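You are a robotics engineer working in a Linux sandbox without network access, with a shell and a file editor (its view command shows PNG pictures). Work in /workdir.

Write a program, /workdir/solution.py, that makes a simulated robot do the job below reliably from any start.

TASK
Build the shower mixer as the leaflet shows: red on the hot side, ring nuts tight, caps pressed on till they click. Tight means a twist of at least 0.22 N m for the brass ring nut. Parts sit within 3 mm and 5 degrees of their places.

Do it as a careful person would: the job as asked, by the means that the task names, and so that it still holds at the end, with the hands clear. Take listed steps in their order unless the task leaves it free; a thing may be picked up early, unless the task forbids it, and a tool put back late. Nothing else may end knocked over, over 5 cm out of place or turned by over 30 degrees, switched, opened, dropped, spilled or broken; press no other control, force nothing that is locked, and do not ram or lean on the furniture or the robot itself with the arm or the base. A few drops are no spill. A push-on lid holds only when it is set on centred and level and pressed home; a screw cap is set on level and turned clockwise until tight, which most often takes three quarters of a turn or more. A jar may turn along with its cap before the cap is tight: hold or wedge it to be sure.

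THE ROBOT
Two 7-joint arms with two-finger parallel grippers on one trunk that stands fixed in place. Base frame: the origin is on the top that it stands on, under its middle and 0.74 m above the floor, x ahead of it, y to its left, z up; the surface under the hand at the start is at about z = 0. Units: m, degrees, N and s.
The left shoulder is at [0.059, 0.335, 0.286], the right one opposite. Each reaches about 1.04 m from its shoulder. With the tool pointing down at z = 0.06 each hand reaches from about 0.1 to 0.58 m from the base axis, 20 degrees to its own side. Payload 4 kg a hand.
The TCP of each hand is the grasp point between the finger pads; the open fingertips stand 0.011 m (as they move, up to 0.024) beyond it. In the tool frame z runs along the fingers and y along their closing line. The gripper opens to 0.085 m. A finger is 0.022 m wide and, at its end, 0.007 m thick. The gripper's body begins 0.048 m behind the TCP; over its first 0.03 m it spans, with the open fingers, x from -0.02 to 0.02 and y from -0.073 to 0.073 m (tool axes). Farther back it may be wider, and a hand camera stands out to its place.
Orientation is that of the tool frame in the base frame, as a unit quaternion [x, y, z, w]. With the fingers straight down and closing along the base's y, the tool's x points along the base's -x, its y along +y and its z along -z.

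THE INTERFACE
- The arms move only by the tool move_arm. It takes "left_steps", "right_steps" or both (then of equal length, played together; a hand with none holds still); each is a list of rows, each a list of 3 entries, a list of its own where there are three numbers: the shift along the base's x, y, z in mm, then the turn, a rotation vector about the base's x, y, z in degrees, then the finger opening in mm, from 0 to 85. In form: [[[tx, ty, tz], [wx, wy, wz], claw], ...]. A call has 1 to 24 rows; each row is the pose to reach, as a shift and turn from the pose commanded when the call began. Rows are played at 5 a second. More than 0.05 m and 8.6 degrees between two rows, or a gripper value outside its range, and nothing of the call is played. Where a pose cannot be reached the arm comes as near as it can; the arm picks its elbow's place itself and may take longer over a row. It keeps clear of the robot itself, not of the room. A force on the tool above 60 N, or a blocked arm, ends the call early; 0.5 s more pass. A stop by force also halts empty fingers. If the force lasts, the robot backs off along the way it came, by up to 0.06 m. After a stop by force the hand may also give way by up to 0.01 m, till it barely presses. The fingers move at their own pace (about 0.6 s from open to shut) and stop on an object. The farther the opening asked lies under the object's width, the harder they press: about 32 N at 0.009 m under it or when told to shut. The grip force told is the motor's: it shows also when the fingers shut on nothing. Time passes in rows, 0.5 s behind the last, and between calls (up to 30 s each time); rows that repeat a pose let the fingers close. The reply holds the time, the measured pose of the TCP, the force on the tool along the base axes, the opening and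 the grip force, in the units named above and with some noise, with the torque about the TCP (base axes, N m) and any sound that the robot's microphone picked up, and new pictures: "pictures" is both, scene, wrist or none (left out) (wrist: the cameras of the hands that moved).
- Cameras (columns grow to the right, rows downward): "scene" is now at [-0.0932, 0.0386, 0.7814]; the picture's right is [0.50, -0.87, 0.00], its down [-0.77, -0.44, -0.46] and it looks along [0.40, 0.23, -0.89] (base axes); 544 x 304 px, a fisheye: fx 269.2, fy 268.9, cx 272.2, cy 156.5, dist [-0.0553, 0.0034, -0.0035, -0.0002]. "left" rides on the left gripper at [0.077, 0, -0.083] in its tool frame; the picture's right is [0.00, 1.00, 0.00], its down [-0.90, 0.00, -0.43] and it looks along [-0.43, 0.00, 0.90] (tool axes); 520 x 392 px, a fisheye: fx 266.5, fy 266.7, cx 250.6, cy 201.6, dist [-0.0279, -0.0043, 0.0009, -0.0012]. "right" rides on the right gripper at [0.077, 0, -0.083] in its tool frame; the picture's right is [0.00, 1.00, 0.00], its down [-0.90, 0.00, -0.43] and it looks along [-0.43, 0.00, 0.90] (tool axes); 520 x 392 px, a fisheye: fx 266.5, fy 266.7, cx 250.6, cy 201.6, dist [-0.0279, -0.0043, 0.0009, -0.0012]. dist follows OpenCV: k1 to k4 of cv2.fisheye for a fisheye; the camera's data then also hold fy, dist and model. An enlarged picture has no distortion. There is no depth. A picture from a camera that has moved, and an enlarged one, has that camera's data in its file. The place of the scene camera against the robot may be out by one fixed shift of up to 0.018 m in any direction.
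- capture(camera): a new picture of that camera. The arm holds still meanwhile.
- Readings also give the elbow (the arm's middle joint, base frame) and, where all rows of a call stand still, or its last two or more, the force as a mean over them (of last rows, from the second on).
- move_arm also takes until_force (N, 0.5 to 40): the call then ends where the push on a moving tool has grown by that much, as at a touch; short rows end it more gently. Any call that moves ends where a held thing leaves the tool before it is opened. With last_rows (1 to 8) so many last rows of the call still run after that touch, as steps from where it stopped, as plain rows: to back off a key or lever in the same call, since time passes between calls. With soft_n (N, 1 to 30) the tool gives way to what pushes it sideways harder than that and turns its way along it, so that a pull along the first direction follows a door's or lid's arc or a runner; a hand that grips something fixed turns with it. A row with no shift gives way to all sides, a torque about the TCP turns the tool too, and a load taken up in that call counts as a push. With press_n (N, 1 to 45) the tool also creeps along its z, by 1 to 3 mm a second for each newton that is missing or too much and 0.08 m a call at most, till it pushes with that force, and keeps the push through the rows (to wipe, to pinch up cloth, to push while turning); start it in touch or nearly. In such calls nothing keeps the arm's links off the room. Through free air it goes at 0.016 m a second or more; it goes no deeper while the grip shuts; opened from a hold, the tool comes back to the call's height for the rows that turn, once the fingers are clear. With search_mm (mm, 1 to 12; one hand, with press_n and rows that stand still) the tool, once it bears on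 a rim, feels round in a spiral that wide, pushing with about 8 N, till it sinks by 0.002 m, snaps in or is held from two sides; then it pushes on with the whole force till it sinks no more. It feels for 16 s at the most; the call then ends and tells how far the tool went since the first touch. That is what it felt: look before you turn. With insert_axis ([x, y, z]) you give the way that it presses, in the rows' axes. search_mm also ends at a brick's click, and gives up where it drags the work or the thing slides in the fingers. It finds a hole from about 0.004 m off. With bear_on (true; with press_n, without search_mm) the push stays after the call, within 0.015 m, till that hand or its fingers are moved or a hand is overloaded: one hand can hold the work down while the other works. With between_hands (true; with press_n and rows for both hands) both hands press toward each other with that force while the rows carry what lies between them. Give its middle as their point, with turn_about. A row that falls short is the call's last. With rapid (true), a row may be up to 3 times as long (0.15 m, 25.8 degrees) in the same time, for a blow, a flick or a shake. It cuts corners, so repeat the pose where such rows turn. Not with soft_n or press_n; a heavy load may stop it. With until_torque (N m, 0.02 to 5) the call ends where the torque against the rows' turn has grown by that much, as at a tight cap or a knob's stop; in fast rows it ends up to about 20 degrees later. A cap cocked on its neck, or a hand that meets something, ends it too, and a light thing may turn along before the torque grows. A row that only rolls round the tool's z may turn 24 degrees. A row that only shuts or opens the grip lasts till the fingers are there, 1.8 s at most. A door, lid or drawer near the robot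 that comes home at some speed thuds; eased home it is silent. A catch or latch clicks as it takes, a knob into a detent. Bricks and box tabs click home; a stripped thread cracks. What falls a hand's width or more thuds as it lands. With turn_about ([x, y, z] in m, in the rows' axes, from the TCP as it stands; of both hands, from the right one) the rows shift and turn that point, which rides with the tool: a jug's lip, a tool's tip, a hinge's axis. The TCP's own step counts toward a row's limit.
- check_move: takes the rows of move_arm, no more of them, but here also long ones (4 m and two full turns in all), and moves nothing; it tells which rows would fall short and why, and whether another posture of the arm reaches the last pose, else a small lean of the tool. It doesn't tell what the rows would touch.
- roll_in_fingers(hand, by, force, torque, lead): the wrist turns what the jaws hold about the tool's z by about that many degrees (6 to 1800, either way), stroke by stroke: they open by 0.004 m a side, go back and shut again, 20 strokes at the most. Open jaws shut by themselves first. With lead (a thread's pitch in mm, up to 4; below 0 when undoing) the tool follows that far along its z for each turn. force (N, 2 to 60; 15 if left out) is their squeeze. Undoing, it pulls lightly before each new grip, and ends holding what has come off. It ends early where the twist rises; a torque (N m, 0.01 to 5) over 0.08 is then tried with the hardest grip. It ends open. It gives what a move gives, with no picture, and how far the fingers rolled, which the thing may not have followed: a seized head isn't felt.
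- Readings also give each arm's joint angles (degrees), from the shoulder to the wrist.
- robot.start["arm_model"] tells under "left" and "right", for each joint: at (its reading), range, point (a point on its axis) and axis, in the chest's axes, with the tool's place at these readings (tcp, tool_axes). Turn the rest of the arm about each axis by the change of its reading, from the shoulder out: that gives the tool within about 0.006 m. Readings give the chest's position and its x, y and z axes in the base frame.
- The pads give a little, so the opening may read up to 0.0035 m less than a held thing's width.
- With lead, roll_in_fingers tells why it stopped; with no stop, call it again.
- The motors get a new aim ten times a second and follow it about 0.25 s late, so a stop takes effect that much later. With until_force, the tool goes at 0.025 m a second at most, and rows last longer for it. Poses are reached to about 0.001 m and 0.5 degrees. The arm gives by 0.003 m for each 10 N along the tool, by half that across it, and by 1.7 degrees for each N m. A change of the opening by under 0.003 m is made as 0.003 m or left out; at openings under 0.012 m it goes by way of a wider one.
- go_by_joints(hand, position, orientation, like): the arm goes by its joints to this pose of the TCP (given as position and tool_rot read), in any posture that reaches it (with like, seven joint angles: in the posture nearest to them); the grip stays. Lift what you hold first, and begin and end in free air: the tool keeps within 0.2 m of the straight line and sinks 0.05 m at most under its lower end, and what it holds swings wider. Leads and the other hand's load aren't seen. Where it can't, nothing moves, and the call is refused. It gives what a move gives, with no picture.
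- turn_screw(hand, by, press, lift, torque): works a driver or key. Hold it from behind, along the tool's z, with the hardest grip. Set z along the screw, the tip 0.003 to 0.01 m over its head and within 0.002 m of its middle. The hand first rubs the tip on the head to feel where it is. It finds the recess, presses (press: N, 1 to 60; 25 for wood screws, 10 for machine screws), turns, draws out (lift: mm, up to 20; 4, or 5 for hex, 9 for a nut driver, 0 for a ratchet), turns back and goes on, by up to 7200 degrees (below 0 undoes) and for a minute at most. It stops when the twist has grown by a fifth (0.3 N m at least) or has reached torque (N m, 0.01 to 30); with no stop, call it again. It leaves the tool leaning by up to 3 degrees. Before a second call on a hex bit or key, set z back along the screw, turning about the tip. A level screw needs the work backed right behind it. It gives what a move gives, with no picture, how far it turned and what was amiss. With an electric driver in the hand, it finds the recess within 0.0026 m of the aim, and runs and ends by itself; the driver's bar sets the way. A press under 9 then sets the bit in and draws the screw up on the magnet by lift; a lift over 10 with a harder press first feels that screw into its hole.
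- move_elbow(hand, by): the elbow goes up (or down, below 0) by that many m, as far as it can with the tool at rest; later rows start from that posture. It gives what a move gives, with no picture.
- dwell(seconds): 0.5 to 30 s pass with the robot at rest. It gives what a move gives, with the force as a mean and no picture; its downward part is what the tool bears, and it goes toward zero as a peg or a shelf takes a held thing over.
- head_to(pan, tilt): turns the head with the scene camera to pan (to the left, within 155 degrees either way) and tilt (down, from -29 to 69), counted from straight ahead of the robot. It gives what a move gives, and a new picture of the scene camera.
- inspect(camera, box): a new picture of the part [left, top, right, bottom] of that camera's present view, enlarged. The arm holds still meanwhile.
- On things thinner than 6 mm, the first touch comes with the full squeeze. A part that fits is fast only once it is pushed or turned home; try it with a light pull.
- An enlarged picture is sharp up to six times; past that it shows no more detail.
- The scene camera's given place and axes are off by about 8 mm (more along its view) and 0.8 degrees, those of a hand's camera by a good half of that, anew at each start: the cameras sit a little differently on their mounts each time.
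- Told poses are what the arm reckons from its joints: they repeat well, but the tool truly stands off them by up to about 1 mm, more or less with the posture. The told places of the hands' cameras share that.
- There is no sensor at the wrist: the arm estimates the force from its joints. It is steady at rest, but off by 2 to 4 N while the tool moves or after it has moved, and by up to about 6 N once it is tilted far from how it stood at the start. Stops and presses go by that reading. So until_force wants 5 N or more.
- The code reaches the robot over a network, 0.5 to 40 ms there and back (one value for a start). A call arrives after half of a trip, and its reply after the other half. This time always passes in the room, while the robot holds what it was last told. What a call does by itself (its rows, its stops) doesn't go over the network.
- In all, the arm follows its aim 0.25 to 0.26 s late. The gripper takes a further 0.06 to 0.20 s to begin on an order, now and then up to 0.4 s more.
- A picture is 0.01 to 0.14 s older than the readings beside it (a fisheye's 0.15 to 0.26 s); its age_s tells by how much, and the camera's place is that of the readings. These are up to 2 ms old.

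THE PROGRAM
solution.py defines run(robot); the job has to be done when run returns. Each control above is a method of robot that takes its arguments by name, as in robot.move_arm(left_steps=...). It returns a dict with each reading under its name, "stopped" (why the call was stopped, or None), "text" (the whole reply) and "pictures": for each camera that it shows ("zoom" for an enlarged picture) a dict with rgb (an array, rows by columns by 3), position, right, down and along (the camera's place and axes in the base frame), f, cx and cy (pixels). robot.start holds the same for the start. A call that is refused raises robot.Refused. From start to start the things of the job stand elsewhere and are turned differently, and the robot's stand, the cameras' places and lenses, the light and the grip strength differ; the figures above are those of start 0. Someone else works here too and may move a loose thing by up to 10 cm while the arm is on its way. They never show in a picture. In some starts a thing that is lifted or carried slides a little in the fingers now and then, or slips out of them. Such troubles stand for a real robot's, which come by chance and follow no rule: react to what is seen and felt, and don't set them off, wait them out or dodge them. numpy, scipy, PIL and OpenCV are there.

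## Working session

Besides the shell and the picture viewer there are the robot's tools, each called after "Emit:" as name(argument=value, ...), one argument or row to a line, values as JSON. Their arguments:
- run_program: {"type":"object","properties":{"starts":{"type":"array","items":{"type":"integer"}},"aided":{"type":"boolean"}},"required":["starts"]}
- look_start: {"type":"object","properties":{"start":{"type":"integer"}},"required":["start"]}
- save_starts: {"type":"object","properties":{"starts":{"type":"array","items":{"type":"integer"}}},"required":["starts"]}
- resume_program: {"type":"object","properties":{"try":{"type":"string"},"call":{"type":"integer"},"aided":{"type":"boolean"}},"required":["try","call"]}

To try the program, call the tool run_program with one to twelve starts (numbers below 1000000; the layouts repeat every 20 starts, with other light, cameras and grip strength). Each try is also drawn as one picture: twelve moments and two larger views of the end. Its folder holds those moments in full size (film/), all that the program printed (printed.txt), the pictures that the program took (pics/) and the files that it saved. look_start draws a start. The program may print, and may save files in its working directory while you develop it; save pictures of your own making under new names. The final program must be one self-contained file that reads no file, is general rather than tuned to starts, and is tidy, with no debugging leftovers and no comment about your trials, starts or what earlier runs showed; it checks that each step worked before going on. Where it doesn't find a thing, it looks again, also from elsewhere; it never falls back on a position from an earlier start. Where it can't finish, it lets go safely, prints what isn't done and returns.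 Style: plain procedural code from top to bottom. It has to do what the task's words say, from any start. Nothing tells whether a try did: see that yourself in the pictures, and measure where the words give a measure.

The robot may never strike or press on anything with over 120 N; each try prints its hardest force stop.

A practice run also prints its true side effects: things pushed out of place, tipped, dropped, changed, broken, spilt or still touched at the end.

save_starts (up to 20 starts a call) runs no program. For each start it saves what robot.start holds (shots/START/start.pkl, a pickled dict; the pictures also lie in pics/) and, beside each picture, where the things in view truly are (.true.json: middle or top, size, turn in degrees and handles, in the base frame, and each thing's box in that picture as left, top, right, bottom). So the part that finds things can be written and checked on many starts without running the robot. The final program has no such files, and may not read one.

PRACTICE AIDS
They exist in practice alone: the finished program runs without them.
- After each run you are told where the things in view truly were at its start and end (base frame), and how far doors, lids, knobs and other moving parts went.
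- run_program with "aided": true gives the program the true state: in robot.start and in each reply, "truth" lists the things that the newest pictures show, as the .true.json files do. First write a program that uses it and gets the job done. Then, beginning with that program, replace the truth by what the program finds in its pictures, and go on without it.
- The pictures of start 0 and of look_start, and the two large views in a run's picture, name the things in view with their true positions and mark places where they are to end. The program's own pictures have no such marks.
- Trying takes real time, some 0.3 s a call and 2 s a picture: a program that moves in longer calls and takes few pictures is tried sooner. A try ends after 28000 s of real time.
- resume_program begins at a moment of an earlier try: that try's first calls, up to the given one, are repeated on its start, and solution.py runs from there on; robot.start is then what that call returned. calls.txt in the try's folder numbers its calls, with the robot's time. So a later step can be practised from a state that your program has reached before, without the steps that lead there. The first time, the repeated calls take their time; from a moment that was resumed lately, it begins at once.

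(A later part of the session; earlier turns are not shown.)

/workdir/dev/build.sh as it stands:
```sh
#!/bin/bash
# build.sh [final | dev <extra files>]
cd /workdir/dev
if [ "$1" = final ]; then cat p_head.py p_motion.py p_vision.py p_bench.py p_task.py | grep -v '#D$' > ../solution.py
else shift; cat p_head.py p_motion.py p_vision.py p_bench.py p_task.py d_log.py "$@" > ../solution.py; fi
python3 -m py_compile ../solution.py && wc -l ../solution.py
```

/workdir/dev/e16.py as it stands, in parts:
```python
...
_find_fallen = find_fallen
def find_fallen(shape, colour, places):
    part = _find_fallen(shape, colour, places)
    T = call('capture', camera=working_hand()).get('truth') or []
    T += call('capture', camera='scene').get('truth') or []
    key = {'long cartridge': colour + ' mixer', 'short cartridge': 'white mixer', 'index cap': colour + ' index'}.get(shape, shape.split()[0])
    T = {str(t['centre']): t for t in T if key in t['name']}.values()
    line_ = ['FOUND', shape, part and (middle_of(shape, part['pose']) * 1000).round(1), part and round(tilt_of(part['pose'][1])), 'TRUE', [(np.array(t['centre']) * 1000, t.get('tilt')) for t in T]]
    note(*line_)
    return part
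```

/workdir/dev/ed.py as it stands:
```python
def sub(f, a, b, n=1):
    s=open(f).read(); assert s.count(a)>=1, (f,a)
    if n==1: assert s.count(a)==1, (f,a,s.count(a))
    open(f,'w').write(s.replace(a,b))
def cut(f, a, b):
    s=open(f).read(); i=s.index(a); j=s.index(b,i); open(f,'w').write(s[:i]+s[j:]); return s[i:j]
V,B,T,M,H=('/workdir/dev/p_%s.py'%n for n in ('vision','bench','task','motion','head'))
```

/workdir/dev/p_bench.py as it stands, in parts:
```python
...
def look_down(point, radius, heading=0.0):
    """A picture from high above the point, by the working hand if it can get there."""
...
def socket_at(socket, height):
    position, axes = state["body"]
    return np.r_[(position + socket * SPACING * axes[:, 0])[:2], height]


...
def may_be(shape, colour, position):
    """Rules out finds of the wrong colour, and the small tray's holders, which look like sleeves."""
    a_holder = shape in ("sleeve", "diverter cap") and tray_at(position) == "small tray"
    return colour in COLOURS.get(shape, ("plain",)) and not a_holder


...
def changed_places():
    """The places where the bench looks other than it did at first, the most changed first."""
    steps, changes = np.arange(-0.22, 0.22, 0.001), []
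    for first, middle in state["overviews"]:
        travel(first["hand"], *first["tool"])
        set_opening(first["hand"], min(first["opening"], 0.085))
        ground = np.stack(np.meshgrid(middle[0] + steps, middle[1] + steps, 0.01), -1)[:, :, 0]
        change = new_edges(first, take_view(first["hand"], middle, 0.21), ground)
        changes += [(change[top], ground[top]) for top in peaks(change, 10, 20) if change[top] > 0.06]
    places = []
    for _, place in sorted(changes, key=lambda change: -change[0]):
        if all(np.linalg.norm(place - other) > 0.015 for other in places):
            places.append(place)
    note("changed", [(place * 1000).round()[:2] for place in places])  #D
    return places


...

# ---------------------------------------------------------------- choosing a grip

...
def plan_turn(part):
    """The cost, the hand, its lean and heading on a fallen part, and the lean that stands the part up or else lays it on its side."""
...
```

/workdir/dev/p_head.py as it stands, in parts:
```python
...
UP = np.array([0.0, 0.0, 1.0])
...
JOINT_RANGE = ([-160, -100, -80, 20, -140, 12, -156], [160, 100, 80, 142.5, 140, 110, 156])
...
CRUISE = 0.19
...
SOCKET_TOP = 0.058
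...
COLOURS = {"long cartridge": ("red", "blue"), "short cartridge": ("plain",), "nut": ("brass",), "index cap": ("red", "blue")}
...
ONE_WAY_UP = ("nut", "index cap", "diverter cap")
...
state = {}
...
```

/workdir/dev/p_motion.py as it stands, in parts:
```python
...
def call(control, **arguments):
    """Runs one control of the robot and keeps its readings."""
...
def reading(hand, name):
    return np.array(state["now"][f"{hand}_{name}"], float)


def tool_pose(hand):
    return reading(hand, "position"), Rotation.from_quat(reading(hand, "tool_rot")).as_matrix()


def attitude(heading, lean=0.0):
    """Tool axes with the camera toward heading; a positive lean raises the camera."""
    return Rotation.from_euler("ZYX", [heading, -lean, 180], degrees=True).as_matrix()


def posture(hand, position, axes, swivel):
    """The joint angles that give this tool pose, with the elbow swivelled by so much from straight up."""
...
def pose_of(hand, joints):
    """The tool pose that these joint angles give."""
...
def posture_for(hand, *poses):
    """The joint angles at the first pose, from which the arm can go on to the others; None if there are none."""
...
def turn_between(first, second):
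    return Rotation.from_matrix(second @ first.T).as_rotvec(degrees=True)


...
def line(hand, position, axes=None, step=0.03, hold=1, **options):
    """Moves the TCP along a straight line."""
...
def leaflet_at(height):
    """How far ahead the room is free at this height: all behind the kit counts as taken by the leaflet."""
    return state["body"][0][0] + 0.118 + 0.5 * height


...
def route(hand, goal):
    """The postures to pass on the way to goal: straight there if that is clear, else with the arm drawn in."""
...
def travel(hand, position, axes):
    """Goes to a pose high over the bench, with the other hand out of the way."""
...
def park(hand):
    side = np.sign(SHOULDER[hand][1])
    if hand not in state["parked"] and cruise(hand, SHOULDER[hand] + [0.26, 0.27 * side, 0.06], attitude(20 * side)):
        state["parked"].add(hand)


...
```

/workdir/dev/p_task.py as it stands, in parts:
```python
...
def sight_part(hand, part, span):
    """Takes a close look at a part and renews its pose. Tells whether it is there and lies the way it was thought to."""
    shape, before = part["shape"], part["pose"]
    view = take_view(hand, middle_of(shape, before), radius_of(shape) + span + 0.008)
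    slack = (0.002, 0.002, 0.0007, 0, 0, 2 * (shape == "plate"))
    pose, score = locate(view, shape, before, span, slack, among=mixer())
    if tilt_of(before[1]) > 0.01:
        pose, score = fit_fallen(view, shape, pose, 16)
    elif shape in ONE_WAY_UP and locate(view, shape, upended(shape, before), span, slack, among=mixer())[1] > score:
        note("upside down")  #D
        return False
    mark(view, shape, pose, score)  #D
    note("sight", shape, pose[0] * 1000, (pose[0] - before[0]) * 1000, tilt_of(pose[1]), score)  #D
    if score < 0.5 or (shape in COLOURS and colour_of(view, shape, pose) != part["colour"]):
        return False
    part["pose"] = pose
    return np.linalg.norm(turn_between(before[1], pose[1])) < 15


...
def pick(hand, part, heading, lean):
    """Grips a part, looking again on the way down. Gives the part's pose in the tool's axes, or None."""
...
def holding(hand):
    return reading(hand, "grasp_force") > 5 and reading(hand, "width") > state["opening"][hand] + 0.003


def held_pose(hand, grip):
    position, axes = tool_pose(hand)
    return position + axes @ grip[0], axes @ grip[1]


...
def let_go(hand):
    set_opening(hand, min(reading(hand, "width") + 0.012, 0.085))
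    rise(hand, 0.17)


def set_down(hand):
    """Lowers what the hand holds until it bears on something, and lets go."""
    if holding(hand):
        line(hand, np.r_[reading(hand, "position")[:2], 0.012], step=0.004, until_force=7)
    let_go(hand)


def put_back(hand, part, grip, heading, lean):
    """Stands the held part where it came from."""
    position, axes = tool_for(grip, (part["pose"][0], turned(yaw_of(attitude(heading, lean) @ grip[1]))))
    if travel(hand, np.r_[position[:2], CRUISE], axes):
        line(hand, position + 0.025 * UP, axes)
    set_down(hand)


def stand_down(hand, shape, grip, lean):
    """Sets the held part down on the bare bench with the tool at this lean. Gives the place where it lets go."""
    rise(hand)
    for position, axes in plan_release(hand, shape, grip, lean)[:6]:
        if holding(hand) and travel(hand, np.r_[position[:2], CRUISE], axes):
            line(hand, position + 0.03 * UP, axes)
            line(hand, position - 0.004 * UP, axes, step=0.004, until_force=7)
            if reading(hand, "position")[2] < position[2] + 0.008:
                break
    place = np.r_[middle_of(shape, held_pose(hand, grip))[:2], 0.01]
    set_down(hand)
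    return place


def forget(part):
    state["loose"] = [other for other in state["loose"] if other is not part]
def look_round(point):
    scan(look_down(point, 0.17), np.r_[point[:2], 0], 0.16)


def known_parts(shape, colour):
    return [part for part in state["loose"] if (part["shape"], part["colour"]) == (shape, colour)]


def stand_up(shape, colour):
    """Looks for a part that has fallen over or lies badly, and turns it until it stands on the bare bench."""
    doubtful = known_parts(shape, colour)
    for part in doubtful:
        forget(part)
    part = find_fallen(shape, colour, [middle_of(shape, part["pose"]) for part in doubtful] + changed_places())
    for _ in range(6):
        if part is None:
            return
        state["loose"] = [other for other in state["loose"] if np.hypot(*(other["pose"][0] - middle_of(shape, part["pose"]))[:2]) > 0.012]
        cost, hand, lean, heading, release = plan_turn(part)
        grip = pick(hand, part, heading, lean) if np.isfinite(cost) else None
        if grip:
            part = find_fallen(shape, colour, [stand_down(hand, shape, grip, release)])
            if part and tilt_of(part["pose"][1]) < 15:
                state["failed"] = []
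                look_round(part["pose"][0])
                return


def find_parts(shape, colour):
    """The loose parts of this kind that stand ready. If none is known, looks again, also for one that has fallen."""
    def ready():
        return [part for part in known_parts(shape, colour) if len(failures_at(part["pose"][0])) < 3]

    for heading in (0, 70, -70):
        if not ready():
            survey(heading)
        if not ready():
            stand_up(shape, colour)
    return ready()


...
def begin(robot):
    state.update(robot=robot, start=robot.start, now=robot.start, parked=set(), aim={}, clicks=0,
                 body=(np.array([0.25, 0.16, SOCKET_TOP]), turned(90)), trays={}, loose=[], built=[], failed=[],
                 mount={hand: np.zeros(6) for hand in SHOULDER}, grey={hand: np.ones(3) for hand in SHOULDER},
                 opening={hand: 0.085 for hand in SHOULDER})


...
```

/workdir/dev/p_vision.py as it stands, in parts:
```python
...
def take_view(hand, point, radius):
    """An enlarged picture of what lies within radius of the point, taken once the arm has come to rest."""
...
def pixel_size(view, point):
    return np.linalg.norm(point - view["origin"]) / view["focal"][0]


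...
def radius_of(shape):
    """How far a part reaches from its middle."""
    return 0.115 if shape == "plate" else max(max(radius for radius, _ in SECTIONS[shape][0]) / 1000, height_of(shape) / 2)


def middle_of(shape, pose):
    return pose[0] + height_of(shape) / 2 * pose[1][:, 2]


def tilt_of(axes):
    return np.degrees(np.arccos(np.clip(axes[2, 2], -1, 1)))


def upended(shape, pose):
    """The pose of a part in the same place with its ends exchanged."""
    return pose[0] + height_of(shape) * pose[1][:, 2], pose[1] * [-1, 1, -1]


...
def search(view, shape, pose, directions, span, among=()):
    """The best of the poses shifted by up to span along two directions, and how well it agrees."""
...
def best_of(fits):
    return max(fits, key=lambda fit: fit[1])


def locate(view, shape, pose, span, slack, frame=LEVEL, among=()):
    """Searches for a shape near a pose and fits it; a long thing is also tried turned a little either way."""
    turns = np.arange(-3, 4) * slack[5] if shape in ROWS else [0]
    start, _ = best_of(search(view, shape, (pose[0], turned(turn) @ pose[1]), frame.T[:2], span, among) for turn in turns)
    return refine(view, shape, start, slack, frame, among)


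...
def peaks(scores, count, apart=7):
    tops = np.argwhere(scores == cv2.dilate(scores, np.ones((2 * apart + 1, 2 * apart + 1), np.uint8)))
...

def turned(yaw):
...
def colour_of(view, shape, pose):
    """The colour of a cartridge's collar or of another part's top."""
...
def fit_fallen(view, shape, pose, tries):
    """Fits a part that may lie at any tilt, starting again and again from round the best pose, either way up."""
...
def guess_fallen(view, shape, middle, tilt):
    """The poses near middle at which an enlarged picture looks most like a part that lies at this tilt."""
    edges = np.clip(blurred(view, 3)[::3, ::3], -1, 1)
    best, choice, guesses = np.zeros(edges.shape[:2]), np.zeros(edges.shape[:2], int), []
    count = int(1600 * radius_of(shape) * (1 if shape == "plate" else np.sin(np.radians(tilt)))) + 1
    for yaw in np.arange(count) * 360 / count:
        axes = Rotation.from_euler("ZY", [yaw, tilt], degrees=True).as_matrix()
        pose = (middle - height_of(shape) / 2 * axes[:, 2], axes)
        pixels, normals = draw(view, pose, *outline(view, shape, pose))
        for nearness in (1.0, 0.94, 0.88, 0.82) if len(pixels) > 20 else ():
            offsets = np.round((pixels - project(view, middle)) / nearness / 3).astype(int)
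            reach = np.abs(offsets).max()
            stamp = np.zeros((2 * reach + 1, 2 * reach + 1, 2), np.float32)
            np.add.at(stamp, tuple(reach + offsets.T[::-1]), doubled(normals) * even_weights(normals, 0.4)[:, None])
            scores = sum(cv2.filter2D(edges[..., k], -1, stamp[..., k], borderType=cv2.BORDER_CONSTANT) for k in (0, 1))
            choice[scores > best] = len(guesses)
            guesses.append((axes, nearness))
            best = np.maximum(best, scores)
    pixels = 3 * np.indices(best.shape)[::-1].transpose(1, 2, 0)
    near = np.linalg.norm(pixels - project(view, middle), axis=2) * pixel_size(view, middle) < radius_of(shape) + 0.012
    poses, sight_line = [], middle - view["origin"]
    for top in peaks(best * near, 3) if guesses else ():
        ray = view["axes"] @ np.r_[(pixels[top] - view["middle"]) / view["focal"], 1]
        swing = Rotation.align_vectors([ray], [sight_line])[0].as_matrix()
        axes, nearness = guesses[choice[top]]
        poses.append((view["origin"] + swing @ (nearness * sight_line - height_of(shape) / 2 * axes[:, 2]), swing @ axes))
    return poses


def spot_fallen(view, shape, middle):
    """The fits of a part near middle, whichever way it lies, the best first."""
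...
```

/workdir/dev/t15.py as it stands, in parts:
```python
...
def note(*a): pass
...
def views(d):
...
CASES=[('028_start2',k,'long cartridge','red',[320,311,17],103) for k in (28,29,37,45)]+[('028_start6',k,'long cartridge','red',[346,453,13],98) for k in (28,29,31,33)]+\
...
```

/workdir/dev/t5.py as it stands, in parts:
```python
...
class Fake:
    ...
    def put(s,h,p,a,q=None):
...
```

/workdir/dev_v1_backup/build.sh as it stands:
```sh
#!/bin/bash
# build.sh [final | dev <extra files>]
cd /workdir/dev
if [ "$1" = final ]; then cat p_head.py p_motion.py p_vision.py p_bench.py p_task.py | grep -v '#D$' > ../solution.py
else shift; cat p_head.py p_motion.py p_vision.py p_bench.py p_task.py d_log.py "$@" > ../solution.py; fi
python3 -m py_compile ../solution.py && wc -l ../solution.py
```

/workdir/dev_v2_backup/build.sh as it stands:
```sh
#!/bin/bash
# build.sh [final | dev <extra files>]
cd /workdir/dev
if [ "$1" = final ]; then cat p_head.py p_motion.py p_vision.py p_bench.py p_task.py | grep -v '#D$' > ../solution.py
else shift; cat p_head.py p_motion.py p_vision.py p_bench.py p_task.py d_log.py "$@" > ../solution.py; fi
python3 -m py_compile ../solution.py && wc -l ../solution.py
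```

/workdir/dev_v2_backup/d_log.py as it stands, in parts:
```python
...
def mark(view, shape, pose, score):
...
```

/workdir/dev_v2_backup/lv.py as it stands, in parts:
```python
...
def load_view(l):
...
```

View /workdir/v/a.png

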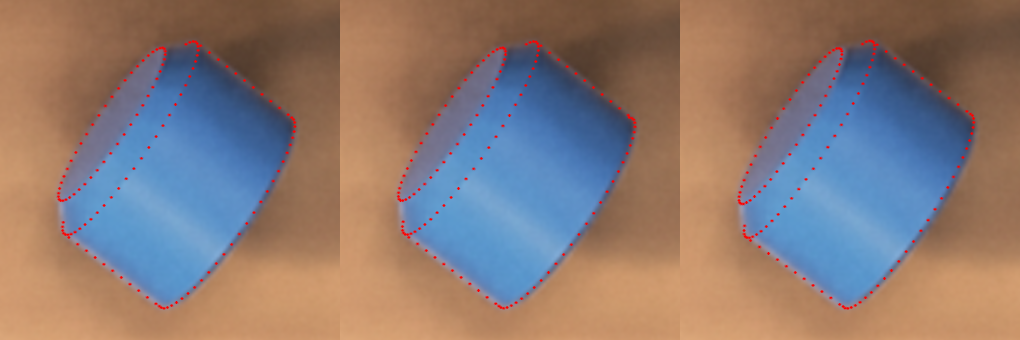

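```bash
cd /workdir; python3 - <<'E'
exec(open('/workdir/dev/ed.py').read())
sub(V,'count = int(1600 * radius_of(shape) * (1 if shape == "plate" else np.sin(np.radians(tilt)))) + 1','count = int(radius_of(shape) / pixel_size(view, middle) * (1 if shape == "plate" else np.sin(np.radians(tilt)))) + 1')
cut(B,'def find_fallen(','# ---------------------------------------------------------------- choosing')
sub(B,'# ---------------------------------------------------------------- choosing','''def could_lie(view, shape, colour, pose):
    """Tells whether a fit has the colour of the part sought and is no piece of the mixer or the trays."""
    taken = [middle_of(*thing) for thing in state["built"]] + [socket_at(k, 0.036) for k in np.arange(-1.6, 1.61, 0.1)]
    middle = middle_of(shape, pose)
    free = -0.005 < middle[2] < 0.13 and np.linalg.norm(taken - middle, axis=1).min() > 0.012
    on_its_stem = "cartridge" in shape and tilt_of(pose[1]) > 125
    return free and not on_its_stem and colour_of(view, shape, pose) == colour and may_be(shape, colour, middle)


def find_fallen(shape, colour, places):
    """Looks closely at one place after another for a part that may lie any way up. Gives the part, or None."""
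    best = (None, 0.4)
    for place in places:
        view = look_down(place, 2 * radius_of(shape) + 0.02)
        guesses = [pose for pose, score in spot_fallen(view, shape, place) if score > 0.25 and could_lie(view, shape, colour, pose)]
        if guesses:
            view = take_view(view["hand"], middle_of(shape, guesses[0]), radius_of(shape) + 0.015)
            fits = [fit_fallen(view, shape, locate(view, shape, guess, 0.002, np.zeros(6))[0], 24) for guess in guesses[:4]]
            best = best_of([best] + [fit for fit in fits if could_lie(view, shape, colour, fit[0])])
            mark(view, shape, *best_of(fits))  #D
            note("fallen", *[(middle_of(shape, p) * 1000, tilt_of(p[1]), s) for p, s in fits])  #D
        if best[1] > 0.55:
            break
    if best[0] is None:
        return None
    either_way = shape not in ONE_WAY_UP and "cartridge" not in shape
    return {"shape": shape, "colour": colour, "pose": upended(shape, best[0]) if either_way and tilt_of(best[0][1]) > 90 else best[0]}


# ---------------------------------------------------------------- choosing''')
sub(B,'''for top in peaks(change, 10, 20) if change[top] > 0.06]''','''for top in peaks(change, 12, 20)
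                    if change[top] > 0.06 and ground[top][0] < leaflet_at(0.06)]''')
sub(T,'''    if score < 0.5 or (shape in COLOURS and colour_of(view, shape, pose) != part["colour"]):''','''    if score < (0.4 if fallen else 0.5) or (shape in COLOURS and colour_of(view, shape, pose) != part["colour"]):''')
sub(T,'''    if tilt_of(before[1]) > 0.01:
''','''    fallen = tilt_of(before[1]) > 0.01
    if fallen:
''')
cut(T,'def stand_up(','def find_parts(')
sub(T,'def find_parts(','''def stand_up(shape, colour):
    """Looks for a part that has fallen over or lies badly, and turns it until it stands on the bare bench."""
    places = [middle_of(shape, part["pose"]) for part in known_parts(shape, colour)]
    part = find_fallen(shape, colour, places + changed_places())
    for _ in range(6):
        if part is None:
            return
        middle = middle_of(shape, part["pose"])
        state["loose"] = [other for other in state["loose"] if np.hypot(*(other["pose"][0] - middle)[:2]) > 0.012]
        cost, hand, lean, heading, release = plan_turn(part)
        if cost > 400:
            return
        grip = pick(hand, part, heading, lean)
        if grip:
            place = stand_down(hand, shape, grip, release)
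            state["failed"] = []
            if abs(lean - release) < 60:
                look_round(place)
                return
            part = find_fallen(shape, colour, [place])


def find_parts(''')
sub(T,'''            if reading(hand, "position")[2] < position[2] + 0.008:
                break
    place = np.r_[middle_of(shape, held_pose(hand, grip))[:2], 0.01]
    set_down(hand)
    return place
''','''            if reading(hand, "position")[2] < position[2] + 0.008:
                break
    else:
        touch_down(hand)
    place = np.r_[middle_of(shape, held_pose(hand, grip))[:2], 0.01]
    let_go(hand)
    return place
''')
cut(T,'def set_down(','def put_back(')
sub(T,'def put_back(','''def touch_down(hand):
    """Lowers what the hand holds until it bears on something."""
    if holding(hand):
        line(hand, np.r_[reading(hand, "position")[:2], 0.012], step=0.004, until_force=7)


def put_back(''')
sub(T,'''        line(hand, position + 0.025 * UP, axes)
    set_down(hand)''','''        line(hand, position + 0.025 * UP, axes)
    touch_down(hand)
    let_go(hand)''')
sub(T,'''        if holding(hand):
            set_down(hand)
        park(hand)''','''        if holding(hand):
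            touch_down(hand)
            let_go(hand)
        park(hand)''')
E
OMP_NUM_THREADS=1 OPENBLAS_NUM_THREADS=1 python3 dev/t15.py cap; dev/build.sh dev e16.py
```

```text
7  2 41 r diverter  t90  8s | 0.47 t90 dz-8 pl | 0.29/t88/z98
7  2 43 r index cap t90  5s | 0.34 t9 dz-5 bl | 
7 14 37 r diverter  t180 8s | 0.79 t179 dz-6 pl | 
1504 ../solution.py
```

Emit:
run_program(
  starts=[2,6],
  aided=true,
)

```text
start 2: the program ran to its end; ended at 1094 s after 464 calls; force stops 0; side effects: none; picture: runs/029_start2/film.png
truly, at the start (base frame, m): red mixer cartridge middle [0.35, 0.38, 0.044], turned -90.0 degrees; white mixer cartridge middle [0.405, 0.355, 0.033], turned 18.0 degrees; blue mixer cartridge middle [0.35, 0.44, 0.044], turned -90.0 degrees; chrome cover plate middle [0.35, -0.149, 0.015], turned -87.0 degrees; chrome sleeve middle [0.275, -0.082, 0.011], turned -87.0 degrees; black fluted handle middle [0.207, -0.08, 0.015], turned -87.0 degrees; chrome sleeve middle [0.278, -0.152, 0.011], turned -87.0 degrees; black fluted handle middle [0.211, -0.16, 0.015], turned -87.0 degrees; brass ring nut middle [0.278, 0.447, 0.011], turned -90.0 degrees; brass ring nut middle [0.278, 0.38, 0.011], turned -90.0 degrees; brass ring nut middle [0.278, 0.312, 0.011], turned -90.0 degrees; red index cap middle [0.212, 0.345, 0.011], turned -90.0 degrees; blue index cap middle [0.212, 0.415, 0.011], turned -90.0 degrees; chrome diverter cap middle [0.244, -0.234, 0.016], turned -87.0 degrees; teal beach shorts middle [0.534, 0.54, 0.034], its own corners (two of the hem, then the upper outer ends) [[0.488, 0.551, 0.001], [0.497, 0.422, 0.001], [0.602, 0.422, 0.006], [0.627, 0.571, 0.002]], the middle of its top edge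 [0.554, 0.465, 0.001], 18% lying open; shower mixer leaflet middle [0.553, 0.14, 0.133], turned -89.0 degrees
truly, at the end (base frame, m): red mixer cartridge middle [0.31, 0.195, 0.076], turned -151.0 degrees; white mixer cartridge middle [0.31, 0.12, 0.069], turned 39.0 degrees; blue mixer cartridge middle [0.31, 0.044, 0.076], turned -157.0 degrees; chrome cover plate middle [0.35, -0.149, 0.015], turned -87.0 degrees; chrome sleeve middle [0.275, -0.082, 0.011], turned -87.0 degrees; black fluted handle middle [0.207, -0.08, 0.015], turned -87.0 degrees; chrome sleeve middle [0.278, -0.152, 0.011], turned -87.0 degrees; black fluted handle middle [0.211, -0.16, 0.015], turned -87.0 degrees; brass ring nut middle [0.31, 0.195, 0.055], turned -89.0 degrees; brass ring nut middle [0.23, 0.344, 0.011], turned -180.0 degrees; brass ring nut middle [0.31, 0.12, 0.055], turned -150.0 degrees; red index cap middle [0.199, 0.349, 0.011], turned -90.0 degrees; blue index cap middle [0.212, 0.415, 0.011], turned -90.0 degrees; chrome diverter cap middle [0.244, -0.234, 0.016], turned -87.0 degrees; teal beach shorts middle [0.534, 0.54, 0.034], its own corners (two of the hem, then the upper outer ends) [[0.488, 0.551, 0.001], [0.497, 0.422, 0.001], [0.602, 0.422, 0.006], [0.627, 0.571, 0.002]], the middle of its top edge [0.554, 0.465, 0.001], 18% lying open; cartridge tray middle [0.28, 0.38, 0.006], turned -90.0 degrees
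drops at [0, 5, 10, 13]
Stopping: no nut is to be found.
Not done: cold ring nut, cover plate, hot sleeve, cold sleeve, hot handle, cold handle, red index cap, blue index cap, diverter cap

start 6: the program ran to its end; ended at 539 s after 261 calls; force stops 0; side effects: none; picture: runs/029_start6/film.png
truly, at the start (base frame, m): red mixer cartridge middle [0.35, 0.48, 0.044], turned -90.0 degrees; white mixer cartridge middle [0.408, 0.384, 0.033], turned -105.0 degrees; blue mixer cartridge middle [0.35, 0.54, 0.044], turned -90.0 degrees; chrome cover plate middle [0.353, -0.061, 0.015], turned -84.0 degrees; chrome sleeve middle [0.286, 0.024, 0.011], turned 112.0 degrees; black fluted handle middle [0.207, 0.0, 0.015], turned -84.0 degrees; chrome sleeve middle [0.281, -0.068, 0.011], turned -84.0 degrees; black fluted handle middle [0.214, -0.079, 0.015], turned -84.0 degrees; brass ring nut middle [0.278, 0.547, 0.011], turned -90.0 degrees; brass ring nut middle [0.278, 0.48, 0.011], turned -90.0 degrees; brass ring nut middle [0.278, 0.412, 0.011], turned -90.0 degrees; red index cap middle [0.212, 0.445, 0.011], turned -90.0 degrees; blue index cap middle [0.212, 0.515, 0.011], turned -90.0 degrees; chrome diverter cap middle [0.251, -0.151, 0.016], turned -84.0 degrees; shower mixer leaflet middle [0.547, 0.232, 0.133], turned -88.0 degrees; teal beach shorts middle [0.534, 0.64, 0.034], its own corners (two of the hem, then the upper outer ends) [[0.489, 0.651, 0.001], [0.497, 0.522, 0.001], [0.602, 0.522, 0.006], [0.627, 0.671, 0.002]], the middle of its top edge [0.554, 0.565, 0.001], 18% lying open
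truly, at the end (base frame, m): red mixer cartridge middle [0.2, 0.147, 0.009], turned -37.0 degrees; white mixer cartridge middle [0.408, 0.384, 0.033], turned -105.0 degrees; blue mixer cartridge middle [0.351, 0.539, 0.044], turned -90.0 degrees; chrome cover plate middle [0.353, -0.061, 0.015], turned -84.0 degrees; chrome sleeve middle [0.286, 0.024, 0.011], turned 112.0 degrees; black fluted handle middle [0.207, 0.0, 0.015], turned -84.0 degrees; chrome sleeve middle [0.281, -0.068, 0.011], turned -84.0 degrees; black fluted handle middle [0.214, -0.079, 0.015], turned -84.0 degrees; brass ring nut middle [0.279, 0.546, 0.011], turned -90.0 degrees; brass ring nut middle [0.278, 0.479, 0.011], turned -90.0 degrees; brass ring nut middle [0.266, 0.408, 0.011], turned -92.0 degrees; red index cap middle [0.212, 0.444, 0.011], turned -90.0 degrees; blue index cap middle [0.213, 0.514, 0.011], turned -90.0 degrees; chrome diverter cap middle [0.251, -0.151, 0.016], turned -84.0 degrees; cartridge tray middle [0.28, 0.479, 0.006], turned -90.0 degrees; teal beach shorts middle [0.534, 0.64, 0.034], its own corners (two of the hem, then the upper outer ends) [[0.489, 0.651, 0.001], [0.497, 0.522, 0.001], [0.602, 0.522, 0.006], [0.627, 0.671, 0.002]], the middle of its top edge [0.554, 0.565, 0.001], 18% lying open
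drops at [0, 5, 10, 13]
Stopping: no long cartridge is to be found.
Not done: red cartridge, white cartridge, blue cartridge, hot ring nut, middle ring nut, cold ring nut, cover plate, hot sleeve, cold sleeve, hot handle, cold handle, red index cap, blue index cap, diverter cap
```

```bash
cd /workdir; cat > dev/rec.sh <<'E'
#!/bin/bash
# rec.sh RUN : the recovery lines of a log
sed -n '/DROP/,$p' /workdir/runs/$1/log.txt | awk '/^# (DROP|FOUND|turn|release|upside|REFUSED|Traceback)/{print; on=($2!="DROP")} /^# (plan)/{on=0} /^# CHECKPOINT/{print $2,$3} on&&(/^# sight/||/>>/||/ move .* g(2[0-9]|3[0-9])\.[0-9] /&&!/g.*g/){print}' | sed -E 's/ F\[[^]]*\] T\[[^]]*\]//; s/ j\[[^]]*\] e[0-9.]+//; s/stopped in row//; s/\{.until_force.: 7\}//' | cut -c1-${2:-170}
E
chmod +x dev/rec.sh; dev/rec.sh 029_start2 | head -60; echo; dev/rec.sh 029_start6 | head -40
```

```text
# DROP long cartridge [0.2859 0.2934 0.1899]
# FOUND long cartridge [317.1 309.3 19.4] 103 TRUE (([316 310 17], 103))
# turn long cartridge [0.2941 0.2777 0.02861] 103.2 ((47.93, left, 80, 68.35, 80), (60.38, left, 90, 68.35, 80), (78.15, left, 70, 60.85, 70))
# sight long cartridge [294 277.7 26.54] [-0.07455 0.05254 -2.061] 104.4 0.5589
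# sight long cartridge [293.9 277.7 26] [-0.0677 -0.05286 -0.5471] 103.7 0.6865
124 move l t260.1 p[324.3 311.1 36.4] hd57.4 ln-23.2 rl20.4 w16.0 g32.7  
125 move l t262.1 p[324.4 311.2 190.3] hd57.4 ln-23.2 rl20.4 w16.0 g32.6  
# release ((10.1, [0.1793 0.1397 0.04059], 360), (10.18, [0.1543 0.1397 0.04059], 360))
# REFUSED go_by_joints it found no way there; nothing moved
# REFUSED go_by_joints it found no way there; nothing moved
# REFUSED go_by_joints it found no way there; nothing moved
128 move l t273.6 p[170.2 159.1 70.1] hd75.3 ln79.9 rl-0.3 w16.0 g31.9  
129 move l t276.1 p[170.4 159.7 41.9] hd75.7 ln80.4 rl-0.6 w16.0 g32.3  >>  10 (left hand): TOUCH
CHECKPOINT s1
CHECKPOINT s2
CHECKPOINT s3
CHECKPOINT s4
CHECKPOINT s5
# DROP nut [0.2636 0.2552 0.1903]
# upside down
# upside down
# upside down
# FOUND nut [230.4 344.1 8.1] 178 TRUE (([310 195 55], 0), ([230 344 11], 180), ([310 120 55], 0))
# turn nut [0.2306 0.3441 0.01514] 178.3 ((180.2, left, 150, 17.29, 60), (200.1, left, 160, 39.79, 60), (214.4, left, -130, 197.3, -30))
# sight nut [231.8 343.5 18.07] [1.223 -0.5915 2.93] 177.2 0.5681
# sight nut [233.4 343.3 5.529] [1.546 -0.2267 -12.54] 0.04436 0.4863
# turn nut [0.2334 0.3433 0.005529] 0.04436 ((115.8, left, -40, 48.67, -20), (116.8, left, -20, 341.2, 0), (118.3, left, 50, 228.7, 30))
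# sight nut [231.9 344.8 18.23] [-1.451 1.491 12.7] 177.7 0.5891
# turn nut [0.2319 0.3448 0.01823] 177.7 ((191.9, left, 150, 73.42, 60), (217.5, left, 160, 80.92, 60), (220.6, left, -130, 253.4, -30))
# sight nut [231.4 343.5 17.96] [-0.5476 -1.261 -0.2698] 178.6 0.549
# sight nut [232.2 342.8 5.203] [0.824 -0.7042 -12.75] 0.216 0.4805
# turn nut [0.2322 0.3428 0.005203] 0.216 ((146.8, left, -20, 340.2, 0), (148.7, left, -30, 340.2, -10), (151.6, left, -40, 340.2, -20))
# sight nut [231.3 343.9 17.81] [-0.8744 1.064 12.61] 178.8 0.5811
# turn nut [0.2313 0.3439 0.01781] 178.8 ((256.2, left, 150, 76.88, 60), (278.7, left, 160, 91.88, 60), (286.2, left, -130, 264.4, -30))
# sight nut [231.9 343.3 18.49] [0.6259 -0.5863 0.6824] 177.5 0.559
# sight nut [232.7 342.9 5.449] [0.7801 -0.4212 -13.04] 0.07522 0.4681
# turn nut [0.2327 0.3429 0.005449] 0.07522 ((207.1, left, -20, 312.1, 0), (208.5, left, 40, 124.6, 20), (213, left, 30, 124.6, 10))
# sight nut [231.1 343.5 18.07] [-1.636 0.6418 12.62] 178.6 0.5814
# FOUND nut [230.4 344.3 8.9] 178 TRUE (([310 195 55], 0), ([230 344 11], 180), ([310 120 55], 0))
# turn nut [0.2306 0.3444 0.0159] 178.5 ((326, left, 150, -0.5607, 60), (353.4, left, 160, 36.94, 60), (356.3, left, -130, 209.4, -30))
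# sight nut [232 344 17.99] [1.431 -0.3614 2.091] 177.5 0.5827
# sight nut [232.9 343.8 5.479] [0.9166 -0.2222 -12.51] 0.02358 0.4686
# turn nut [0.2329 0.3438 0.005479] 0.02358 ((266.8, left, -40, 37.93, -20), (270.7, left, 40, 112.9, 20), (271, left, 50, 217.9, 30))
# sight nut [231.7 344.7 18.04] [-1.272 0.9322 12.56] 178.9 0.5688
# turn nut [0.2317 0.3447 0.01804] 178.9 ((395.7, left, 150, 345.3, 60), (402.9, left, 140, 30.26, 50), (424.7, left, -120, 135.3, -30))
# sight nut [231.8 344.2 17.48] [0.09276 -0.4977 -0.5567] 177.5 0.5601
# sight nut [232.9 344.7 5.415] [1.107 0.4635 -12.07] 0.01833 0.468
# turn nut [0.2329 0.3447 0.005415] 0.01833 ((305.9, left, 40, 112.2, 20), (319, left, 30, 119.7, 10), (324.7, left, -20, 314.7, 0))
# sight nut [230.9 343.7 16.69] [-1.948 -1.015 11.27] 179.6 0.6882
# turn nut [0.2309 0.3437 0.01669] 179.6 ((432.5, left, 140, 32.41, 50), (433, left, 150, 32.41, 60), (453.7, left, 160, 47.41, 60))
# FOUND nut [230.8 344.2 9.9] 179 TRUE (([310 195 55], 0), ([230 344 11], 180), ([310 120 55], 0))
# turn nut [0.231 0.3443 0.01686] 178.7 ((437.7, left, 150, 29.83, 60), (459.7, left, 160, 44.83, 60), (467, left, -130, 217.3, -30))

# DROP long cartridge [0.2954 0.4264 0.1902]
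# FOUND long cartridge [349 456.3 16.3] 91 TRUE (([349 456 16], 90))
# turn long cartridge [0.3088 0.4547 0.01675] 90.69 ((53.99, left, 80, 2.215, 80), (119.1, left, -80, 182.2, 10), (125.5, left, -70, 182.2, 20))
# sight long cartridge [308.7 454.7 16.52] [-0.03304 0.004172 -0.2372] 90.93 0.54
# sight long cartridge [308.3 454.7 16.07] [-0.3937 -0.01816 -0.4492] 90.67 0.6184
# release ((10.69, [0.1555 0.1604 0.04216], 360), (11.9, [0.1811 0.1953 0.04216], 15))
# REFUSED go_by_joints it found no way there; nothing moved
# REFUSED go_by_joints it found no way there; nothing moved
# REFUSED go_by_joints it found no way there; nothing moved
# REFUSED go_by_joints it found no way there; nothing moved
# REFUSED go_by_joints it found no way there; nothing moved
# REFUSED go_by_joints it found no way there; nothing moved
146 move l t334.9 p[210.7 145.7 37.8] hd-127.9 ln-0.1 rl-0.1 w15.8 g42.8  >>  21 (left hand): TOUCH
# FOUND long cartridge [200.7 144.9 9.7] 97 TRUE (([201 144 9], 98))
# turn long cartridge [0.2274 0.1746 0.01472] 97.21 ((14.19, left, 70, 220.4, 70), (16.22, left, 80, -132.1, 80), (17.54, right, 80, -117.1, 80))
# sight long cartridge [227.6 175.2 15.64] [0.1329 0.6164 0.9185] 99.17 0.5732
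# sight long cartridge [227.5 175.1 15.81] [-0.01921 -0.09232 0.1728] 98.95 0.6858
# release ((13.09, [0.1804 0.2212 0.04368], 255), (13.34, [0.1751 0.2188 0.04368], 90))
# REFUSED go_by_joints it found no way there; nothing moved
# REFUSED go_by_joints it found no way there; nothing moved
# REFUSED go_by_joints it found no way there; nothing moved
# REFUSED go_by_joints it found no way there; nothing moved
# REFUSED go_by_joints it found no way there; nothing moved
# REFUSED go_by_joints it found no way there; nothing moved
191 move l t430.8 p[197.5 139.7 29.9] hd-134.8 ln-28.8 rl-7.4 w15.8 g42.8  >>  17 (left hand): TOUCH
# FOUND long cartridge [200.1 146.1 9.5] 97 TRUE (([200 146 9], 98))
# turn long cartridge [0.2268 0.1757 0.01448] 97.05 ((14.2, left, 70, 220.3, 70), (16.22, left, 80, -132.2, 80), (17.54, right, 80, -117.2, 80))
# sight long cartridge [227.2 176.3 15.71] [0.4034 0.5403 1.225] 99.16 0.5774
# sight long cartridge [227.2 176.4 15.34] [0.00294 0.1263 -0.3692] 98.91 0.6974
# release ((13.12, [0.1803 0.2207 0.04328], 255), (13.34, [0.175 0.2193 0.04328], 90))
# REFUSED go_by_joints it found no way there; nothing moved
# REFUSED go_by_joints it found no way there; nothing moved
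# REFUSED go_by_joints it found no way there; nothing moved
# REFUSED go_by_joints it found no way there; nothing moved
# REFUSED go_by_joints it found no way there; nothing moved
# REFUSED go_by_joints it found no way there; nothing moved
236 move l t524.3 p[197.1 140.8 29.2] hd-134.8 ln-29.0 rl-7.2 w15.8 g42.5  >>  17 (left hand): TOUCH
```

```bash
cd /workdir; grep -B3 -A9 '# release' runs/029_start6/log.txt | grep -v REFUSED | sed -E 's/ F\[[^]]*\] T\[[^]]*\]//' | cut -c1-150 | head -16; grep -n -A3 '# turn nut' runs/029_start2/log.txt | head -3 | cut -c1-150;  grep -B1 '0.04436 0.4863' runs/029_start2/log.txt | head -2; cat > dev/t19.py <<'E'
import sys; sys.path.insert(0,'dev')
from t5 import *
import re,t5
log=open('runs/029_start6/log.txt').read().split('\n')
R=t5.R=Fake(); begin(R); state['body']=(np.r_[0.31,0.22,SOCKET_TOP],turned(90))
for i,l in enumerate(log):
    if l.startswith('# release'):
        q0=np.array(re.search(r'j\[([^]]*)\]',log[i-1]).group(1).split(),float)
        for x,y,hd in re.findall(r'\[(\S+) (\S+) \S+\], (\d+)',l):
            lean=80 if i<len(log)*0.55 else 70
            g=posture_for('left',(np.array([float(x),float(y),CRUISE]),attitude(float(hd),lean)))
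            R.put('left',*pose_of('left',q0),q0); st=route('left',g)
            out=[]
            for a,b in zip([q0]+st,st):
                P=np.array([pose_of('left',q)[0] for q in np.linspace(a,b,30)]); S=np.linspace(P[0],P[-1],30)
                out.append((np.linalg.norm(P-S,axis=1).max().round(2),(min(P[0,2],P[-1,2])-P[:,2].min()).round(3)))
            print(q0,g.round(),len(st),out)
E
python3 dev/t19.py
cat > dev/t18.py <<'E'
import sys; sys.path.insert(0,'/workdir/dev')
from t15 import *
d,k,shape,col,c,tilt=[c for c in CASES if c[:2]==('027_start2',43)][0]; l=views(d)[k]; v=load_view(l); m=np.r_[l['point'][:2],0.01]
for t in (72,90,108):
    for p in guess_fallen(v,shape,m,t):
        q,sc=fit_fallen(v,shape,p,6)
        print(t,(middle_of(shape,p)*1000).round(),round(np.degrees(np.arctan2(p[1][1,2],p[1][0,2]))),'->',(middle_of(shape,q)*1000).round(),round(tilt_of(q[1])),round(sc,2),colour_of(v,shape,q))
E
python3 dev/t18.py
```

```text
141 move l t316.0 p[351.2 453.4 34.5] hd4.2 ln-10.7 rl9.8 w26.3 g0.0 j[-9 36 4 123 18 31 -6] e0.63 {'until_force': 7} 
142 move l t317.1 p[351.4 454.0 34.9] hd4.2 ln-10.7 rl10.0 w15.5 g42.7 j[-9 36 4 123 18 32 -6] e0.63  
143 move l t319.0 p[351.6 453.7 190.7] hd4.2 ln-10.7 rl9.8 w15.5 g42.7 j[-11 16 1 113 13 60 2] e0.69  
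# release ((10.69, [0.1555 0.1604 0.04216], 360), (11.9, [0.1811 0.1953 0.04216], 15))
144 go_b l t324.8 p[210.9 146.1 216.4] hd-127.9 ln-0.1 rl-0.1 w15.5 g42.9 j[49 -3 -2 128 0 55 78] e0.71  
145 move l t330.1 p[210.8 145.6 124.3] hd-127.9 ln-0.1 rl-0.1 w15.5 g43.0 j[48 10 -2 138 1 32 77] e0.70 {'until_force': 7} 
146 move l t334.9 p[210.7 145.7 37.8] hd-127.9 ln-0.1 rl-0.1 w15.8 g42.8 j[50 28 -1 144 3 8 74] e0.66 {'until_force': 7} >> stopped in row 21 (left ha
--
187 move l t417.2 p[197.3 139.2 30.1] hd-134.8 ln-28.7 rl-7.4 w25.9 g0.1 j[81 40 2 129 29 38 27] e0.61 {'until_force': 7} 
188 move l t418.4 p[197.3 139.1 30.2] hd-134.8 ln-28.7 rl-7.4 w15.8 g43.2 j[81 40 2 129 29 38 27] e0.61  
189 move l t420.2 p[197.6 139.3 190.1] hd-134.7 ln-28.7 rl-7.4 w15.8 g43.2 j[76 16 -4 121 21 68 41] e0.69  
# release ((13.09, [0.1804 0.2212 0.04368], 255), (13.34, [0.1751 0.2188 0.04368], 90))
190 move l t426.9 p[197.4 139.5 93.4] hd-134.8 ln-28.7 rl-7.4 w15.8 g42.8 j[78 30 -1 128 26 49 32] e0.65 {'until_force': 7} 
191 move l t430.8 p[197.5 139.7 29.9] hd-134.8 ln-28.8 rl-7.4 w15.8 g42.8 j[81 40 2 129 29 38 27] e0.61 {'until_force': 7} >> stopped in row 17 (left 
192 move l t431.9 p[197.5 139.7 29.8] hd-134.8 ln-28.8 rl-7.4 w27.7 g0.1 j[81 40 2 129 29 38 27] e0.61  
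--
412:# turn nut [0.2306 0.3441 0.01514] 178.3 ((180.2, left, 150, 17.29, 60), (200.1, left, 160, 39.79, 60), (214.4, left, -130, 197.3, -30))
413-353 go_b l t886.2 p[236.8 341.2 189.6] hd-28.4 ln-31.7 rl-1.2 F[-0.7 0.8 1.6] T[-0.25 -0.06 -0.08] w85.1 g0.0 j[11 17 0 122 9 72 13] e0.69  
414-355 view 78
358 view 79
# sight nut [233.4 343.3 5.529] [1.546 -0.2267 -12.54] 0.04436 0.4863
72 [192.  83.   9.] -22 -> [195.  84.  27.] 103 0.25 blue
72 [182.  92.  11.] -33 -> [184.  92.  13.] 69 0.2 blue
72 [206.  86.  32.] -11 -> [206.  86.  33.] 71 0.16 brass
90 [192.  85.   9.] 51 -> [191.  84.   1.] 89 0.58 plain
90 [194.  65.  11.] 175 -> [195.  66.  17.] 99 0.19 brass
90 [179.  97.  12.] 133 -> [180.  98.  13.] 83 0.13 brass
108 [201.  89.  59.] 54 -> [203.  90.  67.] 102 0.41 plain
108 [193.  65.  11.] 11 -> [193.  65.  10.] 103 0.28 brass
108 [207.  95.  31.] 54 -> [205.  96.  38.] 100 0.14 brassTraceback (most recent call last):
  File "/workdir/dev/t19.py", line 12, in <module>
    R.put('left',*pose_of('left',q0),q0); st=route('left',g)
                                             ~~~~~^^^^^^^^^^
  File "<string>", line 206, in route
  File "<string>", line 197, in clearance
  File "<string>", line 120, in pose_of
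TypeError: 'NoneType' object is not subscriptable
```

```bash
cd /workdir; sed -i "s/            R.put('left',\*pose_of/            if g is None: print('none',x,y,hd); continue\n            R.put('left',*pose_of/" dev/t19.py; python3 dev/t19.py; sed -n '/^143 move/,/^144 go_b/p' runs/029_start6/log.txt | cut -c1-90; grep -n -i 'refus' runs/029_start6/calls.txt | head -3; grep -c REFUSED runs/026_start*/log.txt
```

```text
none 0.1555 0.1604 360
none 0.1811 0.1953 15
[ 76.  16.  -4. 121.  21.  68.  41.] [ -10.   48.   42.  142.  -38.   87. -154.] 1 [(np.float64(0.15), np.float64(0.016))]
[ 76.  16.  -4. 121.  21.  68.  41.] [  93.   48.   27.  111.    8.   89. -156.] 1 [(np.float64(0.02), np.float64(0.011))]
[ 76.  16.  -4. 122.  21.  68.  40.] [ -10.   48.   42.  142.  -38.   87. -154.] 1 [(np.float64(0.15), np.float64(0.015))]
[ 76.  16.  -4. 122.  21.  68.  40.] [  93.   48.   27.  112.    8.   89. -156.] 1 [(np.float64(0.02), np.float64(0.011))]
143 move l t319.0 p[351.6 453.7 190.7] hd4.2 ln-10.7 rl9.8 F[-1.6 1.1 -2.3] T[-0.13 -0.08 
# release ((10.69, [0.1555 0.1604 0.04216], 360), (11.9, [0.1811 0.1953 0.04216], 15))
144 go_b l t324.8 p[210.9 146.1 216.4] hd-127.9 ln-0.1 rl-0.1 F[0.9 1.5 -1.2] T[-0.2 0.32 
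runs/026_start29/log.txt:0
runs/026_start30/log.txt:0
runs/026_start32/log.txt:0
runs/026_start34/log.txt:0
runs/026_start35/log.txt:0
runs/026_start36/log.txt:0
runs/026_start37/log.txt:0
runs/026_start38/log.txt:0
runs/026_start39/log.txt:0
runs/026_start45/log.txt:0
```

```bash
cd /workdir; cat > dev/e17.py <<'E'

def experiment(robot):
    begin(robot); state['body'] = (np.r_[0.31, 0.22, SOCKET_TOP], turned(90)); park('right')
    home = (np.array([0.25, 0.14, 0.25]), attitude(-45))
    for x, y, hd, ln in ((0.178, 0.219, 90, 70), (0.17, 0.159, 75, 80), (0.181, 0.22, 255, 70), (0.179, 0.14, 0, 80), (0.2, 0.1, 240, 70), (0.2, 0.06, 270, 70), (0.2, 0.2, 60, 70), (0.2, 0.2, 30, 70), (0.2, 0.12, 105, 60), (0.2, 0.16, 330, 60)):
        travel('left', *home); p, a = np.array([x, y, CRUISE]), attitude(hd, ln)
        j = None
        for sw in (0, 20, -20):
            q = posture('left', p, a, sw)
            if ((q > np.array(JOINT_RANGE[0]) - 6) & (q < np.array(JOINT_RANGE[1]) + 3)).all(): j = q; break
        p0, a0 = tool_pose('left')
        t = robot.check_move(left_steps=[[((p - p0) * 1000).tolist(), turn_between(a0, a).tolist(), 50]])['text']
        try:
            r = call('go_by_joints', hand='left', position=p.tolist(), like=(q if j is None else j).tolist(), orientation=Rotation.from_matrix(a).as_quat().tolist()); res = 'OK ' + str(np.round(r['left_joint angles']))
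        except robot.Refused as e: res = 'REFUSED'
        note((x, y, hd, ln), (q if j is None else j).round(), j is not None, res, '||', t[:330].replace('\n', ' '))
E
dev/build.sh dev e17.py
```

```text
1490 ../solution.py
```

Emit:
run_program(
  starts=[6],
  aided=true,
)

```text
start 6: the program ran to its end; ended at 107 s after 32 calls; force stops 0; side effects: none; picture: runs/030_start6/film.png
truly, at the start (base frame, m): red mixer cartridge middle [0.35, 0.48, 0.044], turned -90.0 degrees; white mixer cartridge middle [0.408, 0.384, 0.033], turned -105.0 degrees; blue mixer cartridge middle [0.35, 0.54, 0.044], turned -90.0 degrees; chrome cover plate middle [0.353, -0.061, 0.015], turned -84.0 degrees; chrome sleeve middle [0.286, 0.024, 0.011], turned 112.0 degrees; black fluted handle middle [0.207, 0.0, 0.015], turned -84.0 degrees; chrome sleeve middle [0.281, -0.068, 0.011], turned -84.0 degrees; black fluted handle middle [0.214, -0.079, 0.015], turned -84.0 degrees; brass ring nut middle [0.278, 0.547, 0.011], turned -90.0 degrees; brass ring nut middle [0.278, 0.48, 0.011], turned -90.0 degrees; brass ring nut middle [0.278, 0.412, 0.011], turned -90.0 degrees; red index cap middle [0.212, 0.445, 0.011], turned -90.0 degrees; blue index cap middle [0.212, 0.515, 0.011], turned -90.0 degrees; chrome diverter cap middle [0.251, -0.151, 0.016], turned -84.0 degrees; shower mixer leaflet middle [0.547, 0.232, 0.133], turned -88.0 degrees; teal beach shorts middle [0.534, 0.64, 0.034], its own corners (two of the hem, then the upper outer ends) [[0.489, 0.651, 0.001], [0.497, 0.522, 0.001], [0.602, 0.522, 0.006], [0.627, 0.671, 0.002]], the middle of its top edge [0.554, 0.565, 0.001], 18% lying open
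truly, at the end (base frame, m): red mixer cartridge middle [0.35, 0.48, 0.044], turned -90.0 degrees; white mixer cartridge middle [0.408, 0.384, 0.033], turned -105.0 degrees; blue mixer cartridge middle [0.35, 0.54, 0.044], turned -90.0 degrees; chrome cover plate middle [0.353, -0.061, 0.015], turned -84.0 degrees; chrome sleeve middle [0.286, 0.024, 0.011], turned 112.0 degrees; black fluted handle middle [0.207, 0.0, 0.015], turned -84.0 degrees; chrome sleeve middle [0.281, -0.068, 0.011], turned -84.0 degrees; black fluted handle middle [0.214, -0.079, 0.015], turned -84.0 degrees; brass ring nut middle [0.278, 0.547, 0.011], turned -90.0 degrees; brass ring nut middle [0.278, 0.48, 0.011], turned -90.0 degrees; brass ring nut middle [0.278, 0.412, 0.011], turned -90.0 degrees; red index cap middle [0.212, 0.445, 0.011], turned -90.0 degrees; blue index cap middle [0.212, 0.515, 0.011], turned -90.0 degrees; chrome diverter cap middle [0.251, -0.151, 0.016], turned -84.0 degrees; shower mixer body middle [0.31, 0.22, 0.029], turned -90.0 degrees; trim tray middle [0.283, -0.068, 0.006], turned -84.0 degrees
```

```bash
cd /workdir; grep '^# (' runs/030_start6/log.txt | cut -c1-420
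```

```text
# (0.178, 0.219, 90, 70) [92 48 27 111 8 89 -155] True OK [  94.   47.   30.  113.    8.   88. -154.] || every row is in reach
# (0.17, 0.159, 75, 80) [101 57 24 101 12 98 -155] True OK [ 102.   56.   25.  103.   12.   97. -155.] || every row is in reach
# (0.181, 0.22, 255, 70) [-62 44 -30 142 -28 58 162] False OK [-64.  45. -30. 141. -26.  58. 161.] || left hand would fall short: row 1 (row 1: joint 4 at its end (1 is at the shoulder); short by 0.066 m and 49.0 degrees; another posture of the arm reaches the last pose)
# (0.179, 0.14, 0, 80) [115 54 -25 140 50 88 159] True REFUSED || left hand would fall short: row 1 (row 1: joint 4 at its end (1 is at the shoulder); short by 0.051 m and 49.0 degrees; another posture of the arm reaches the last pose)
# (0.2, 0.1, 240, 70) [-25 44 -30 137 -49 56 164] False OK [-27.  45. -31. 136. -47.  55. 162.] || every row is in reach
# (0.2, 0.06, 270, 70) [-20 54 -25 165 -112 56 -137] False REFUSED || left hand would fall short: row 1 (row 1: joint 4 at its end (1 is at the shoulder); short by 0.062 m and 45.0 degrees; no clear posture reaches the last pose from here; it does with the tool turned by [-21.0, 7.0, -20.0] degrees about the base axes)
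# (0.2, 0.2, 60, 70) [110 46 28 118 19 79 -153] True REFUSED || every row is in reach
# (0.2, 0.2, 30, 70) [133 44 30 134 29 63 -158] True REFUSED || every row is in reach
# (0.2, 0.12, 105, 60) [82 49 27 91 -1 101 -157] True OK [  83.   48.   28.   93.   -1.  100. -156.] || every row is in reach
# (0.2, 0.16, 330, 60) [146 41 -27 173 62 55 139] False REFUSED || left hand would fall short: row 1 (row 1: joint 4 at its end (1 is at the shoulder); short by 0.045 m and 34.0 degrees; no clear posture reaches the last pose from here; it does with the tool turned by [13.0, -8.0, 26.0] degrees about the base axes)
```

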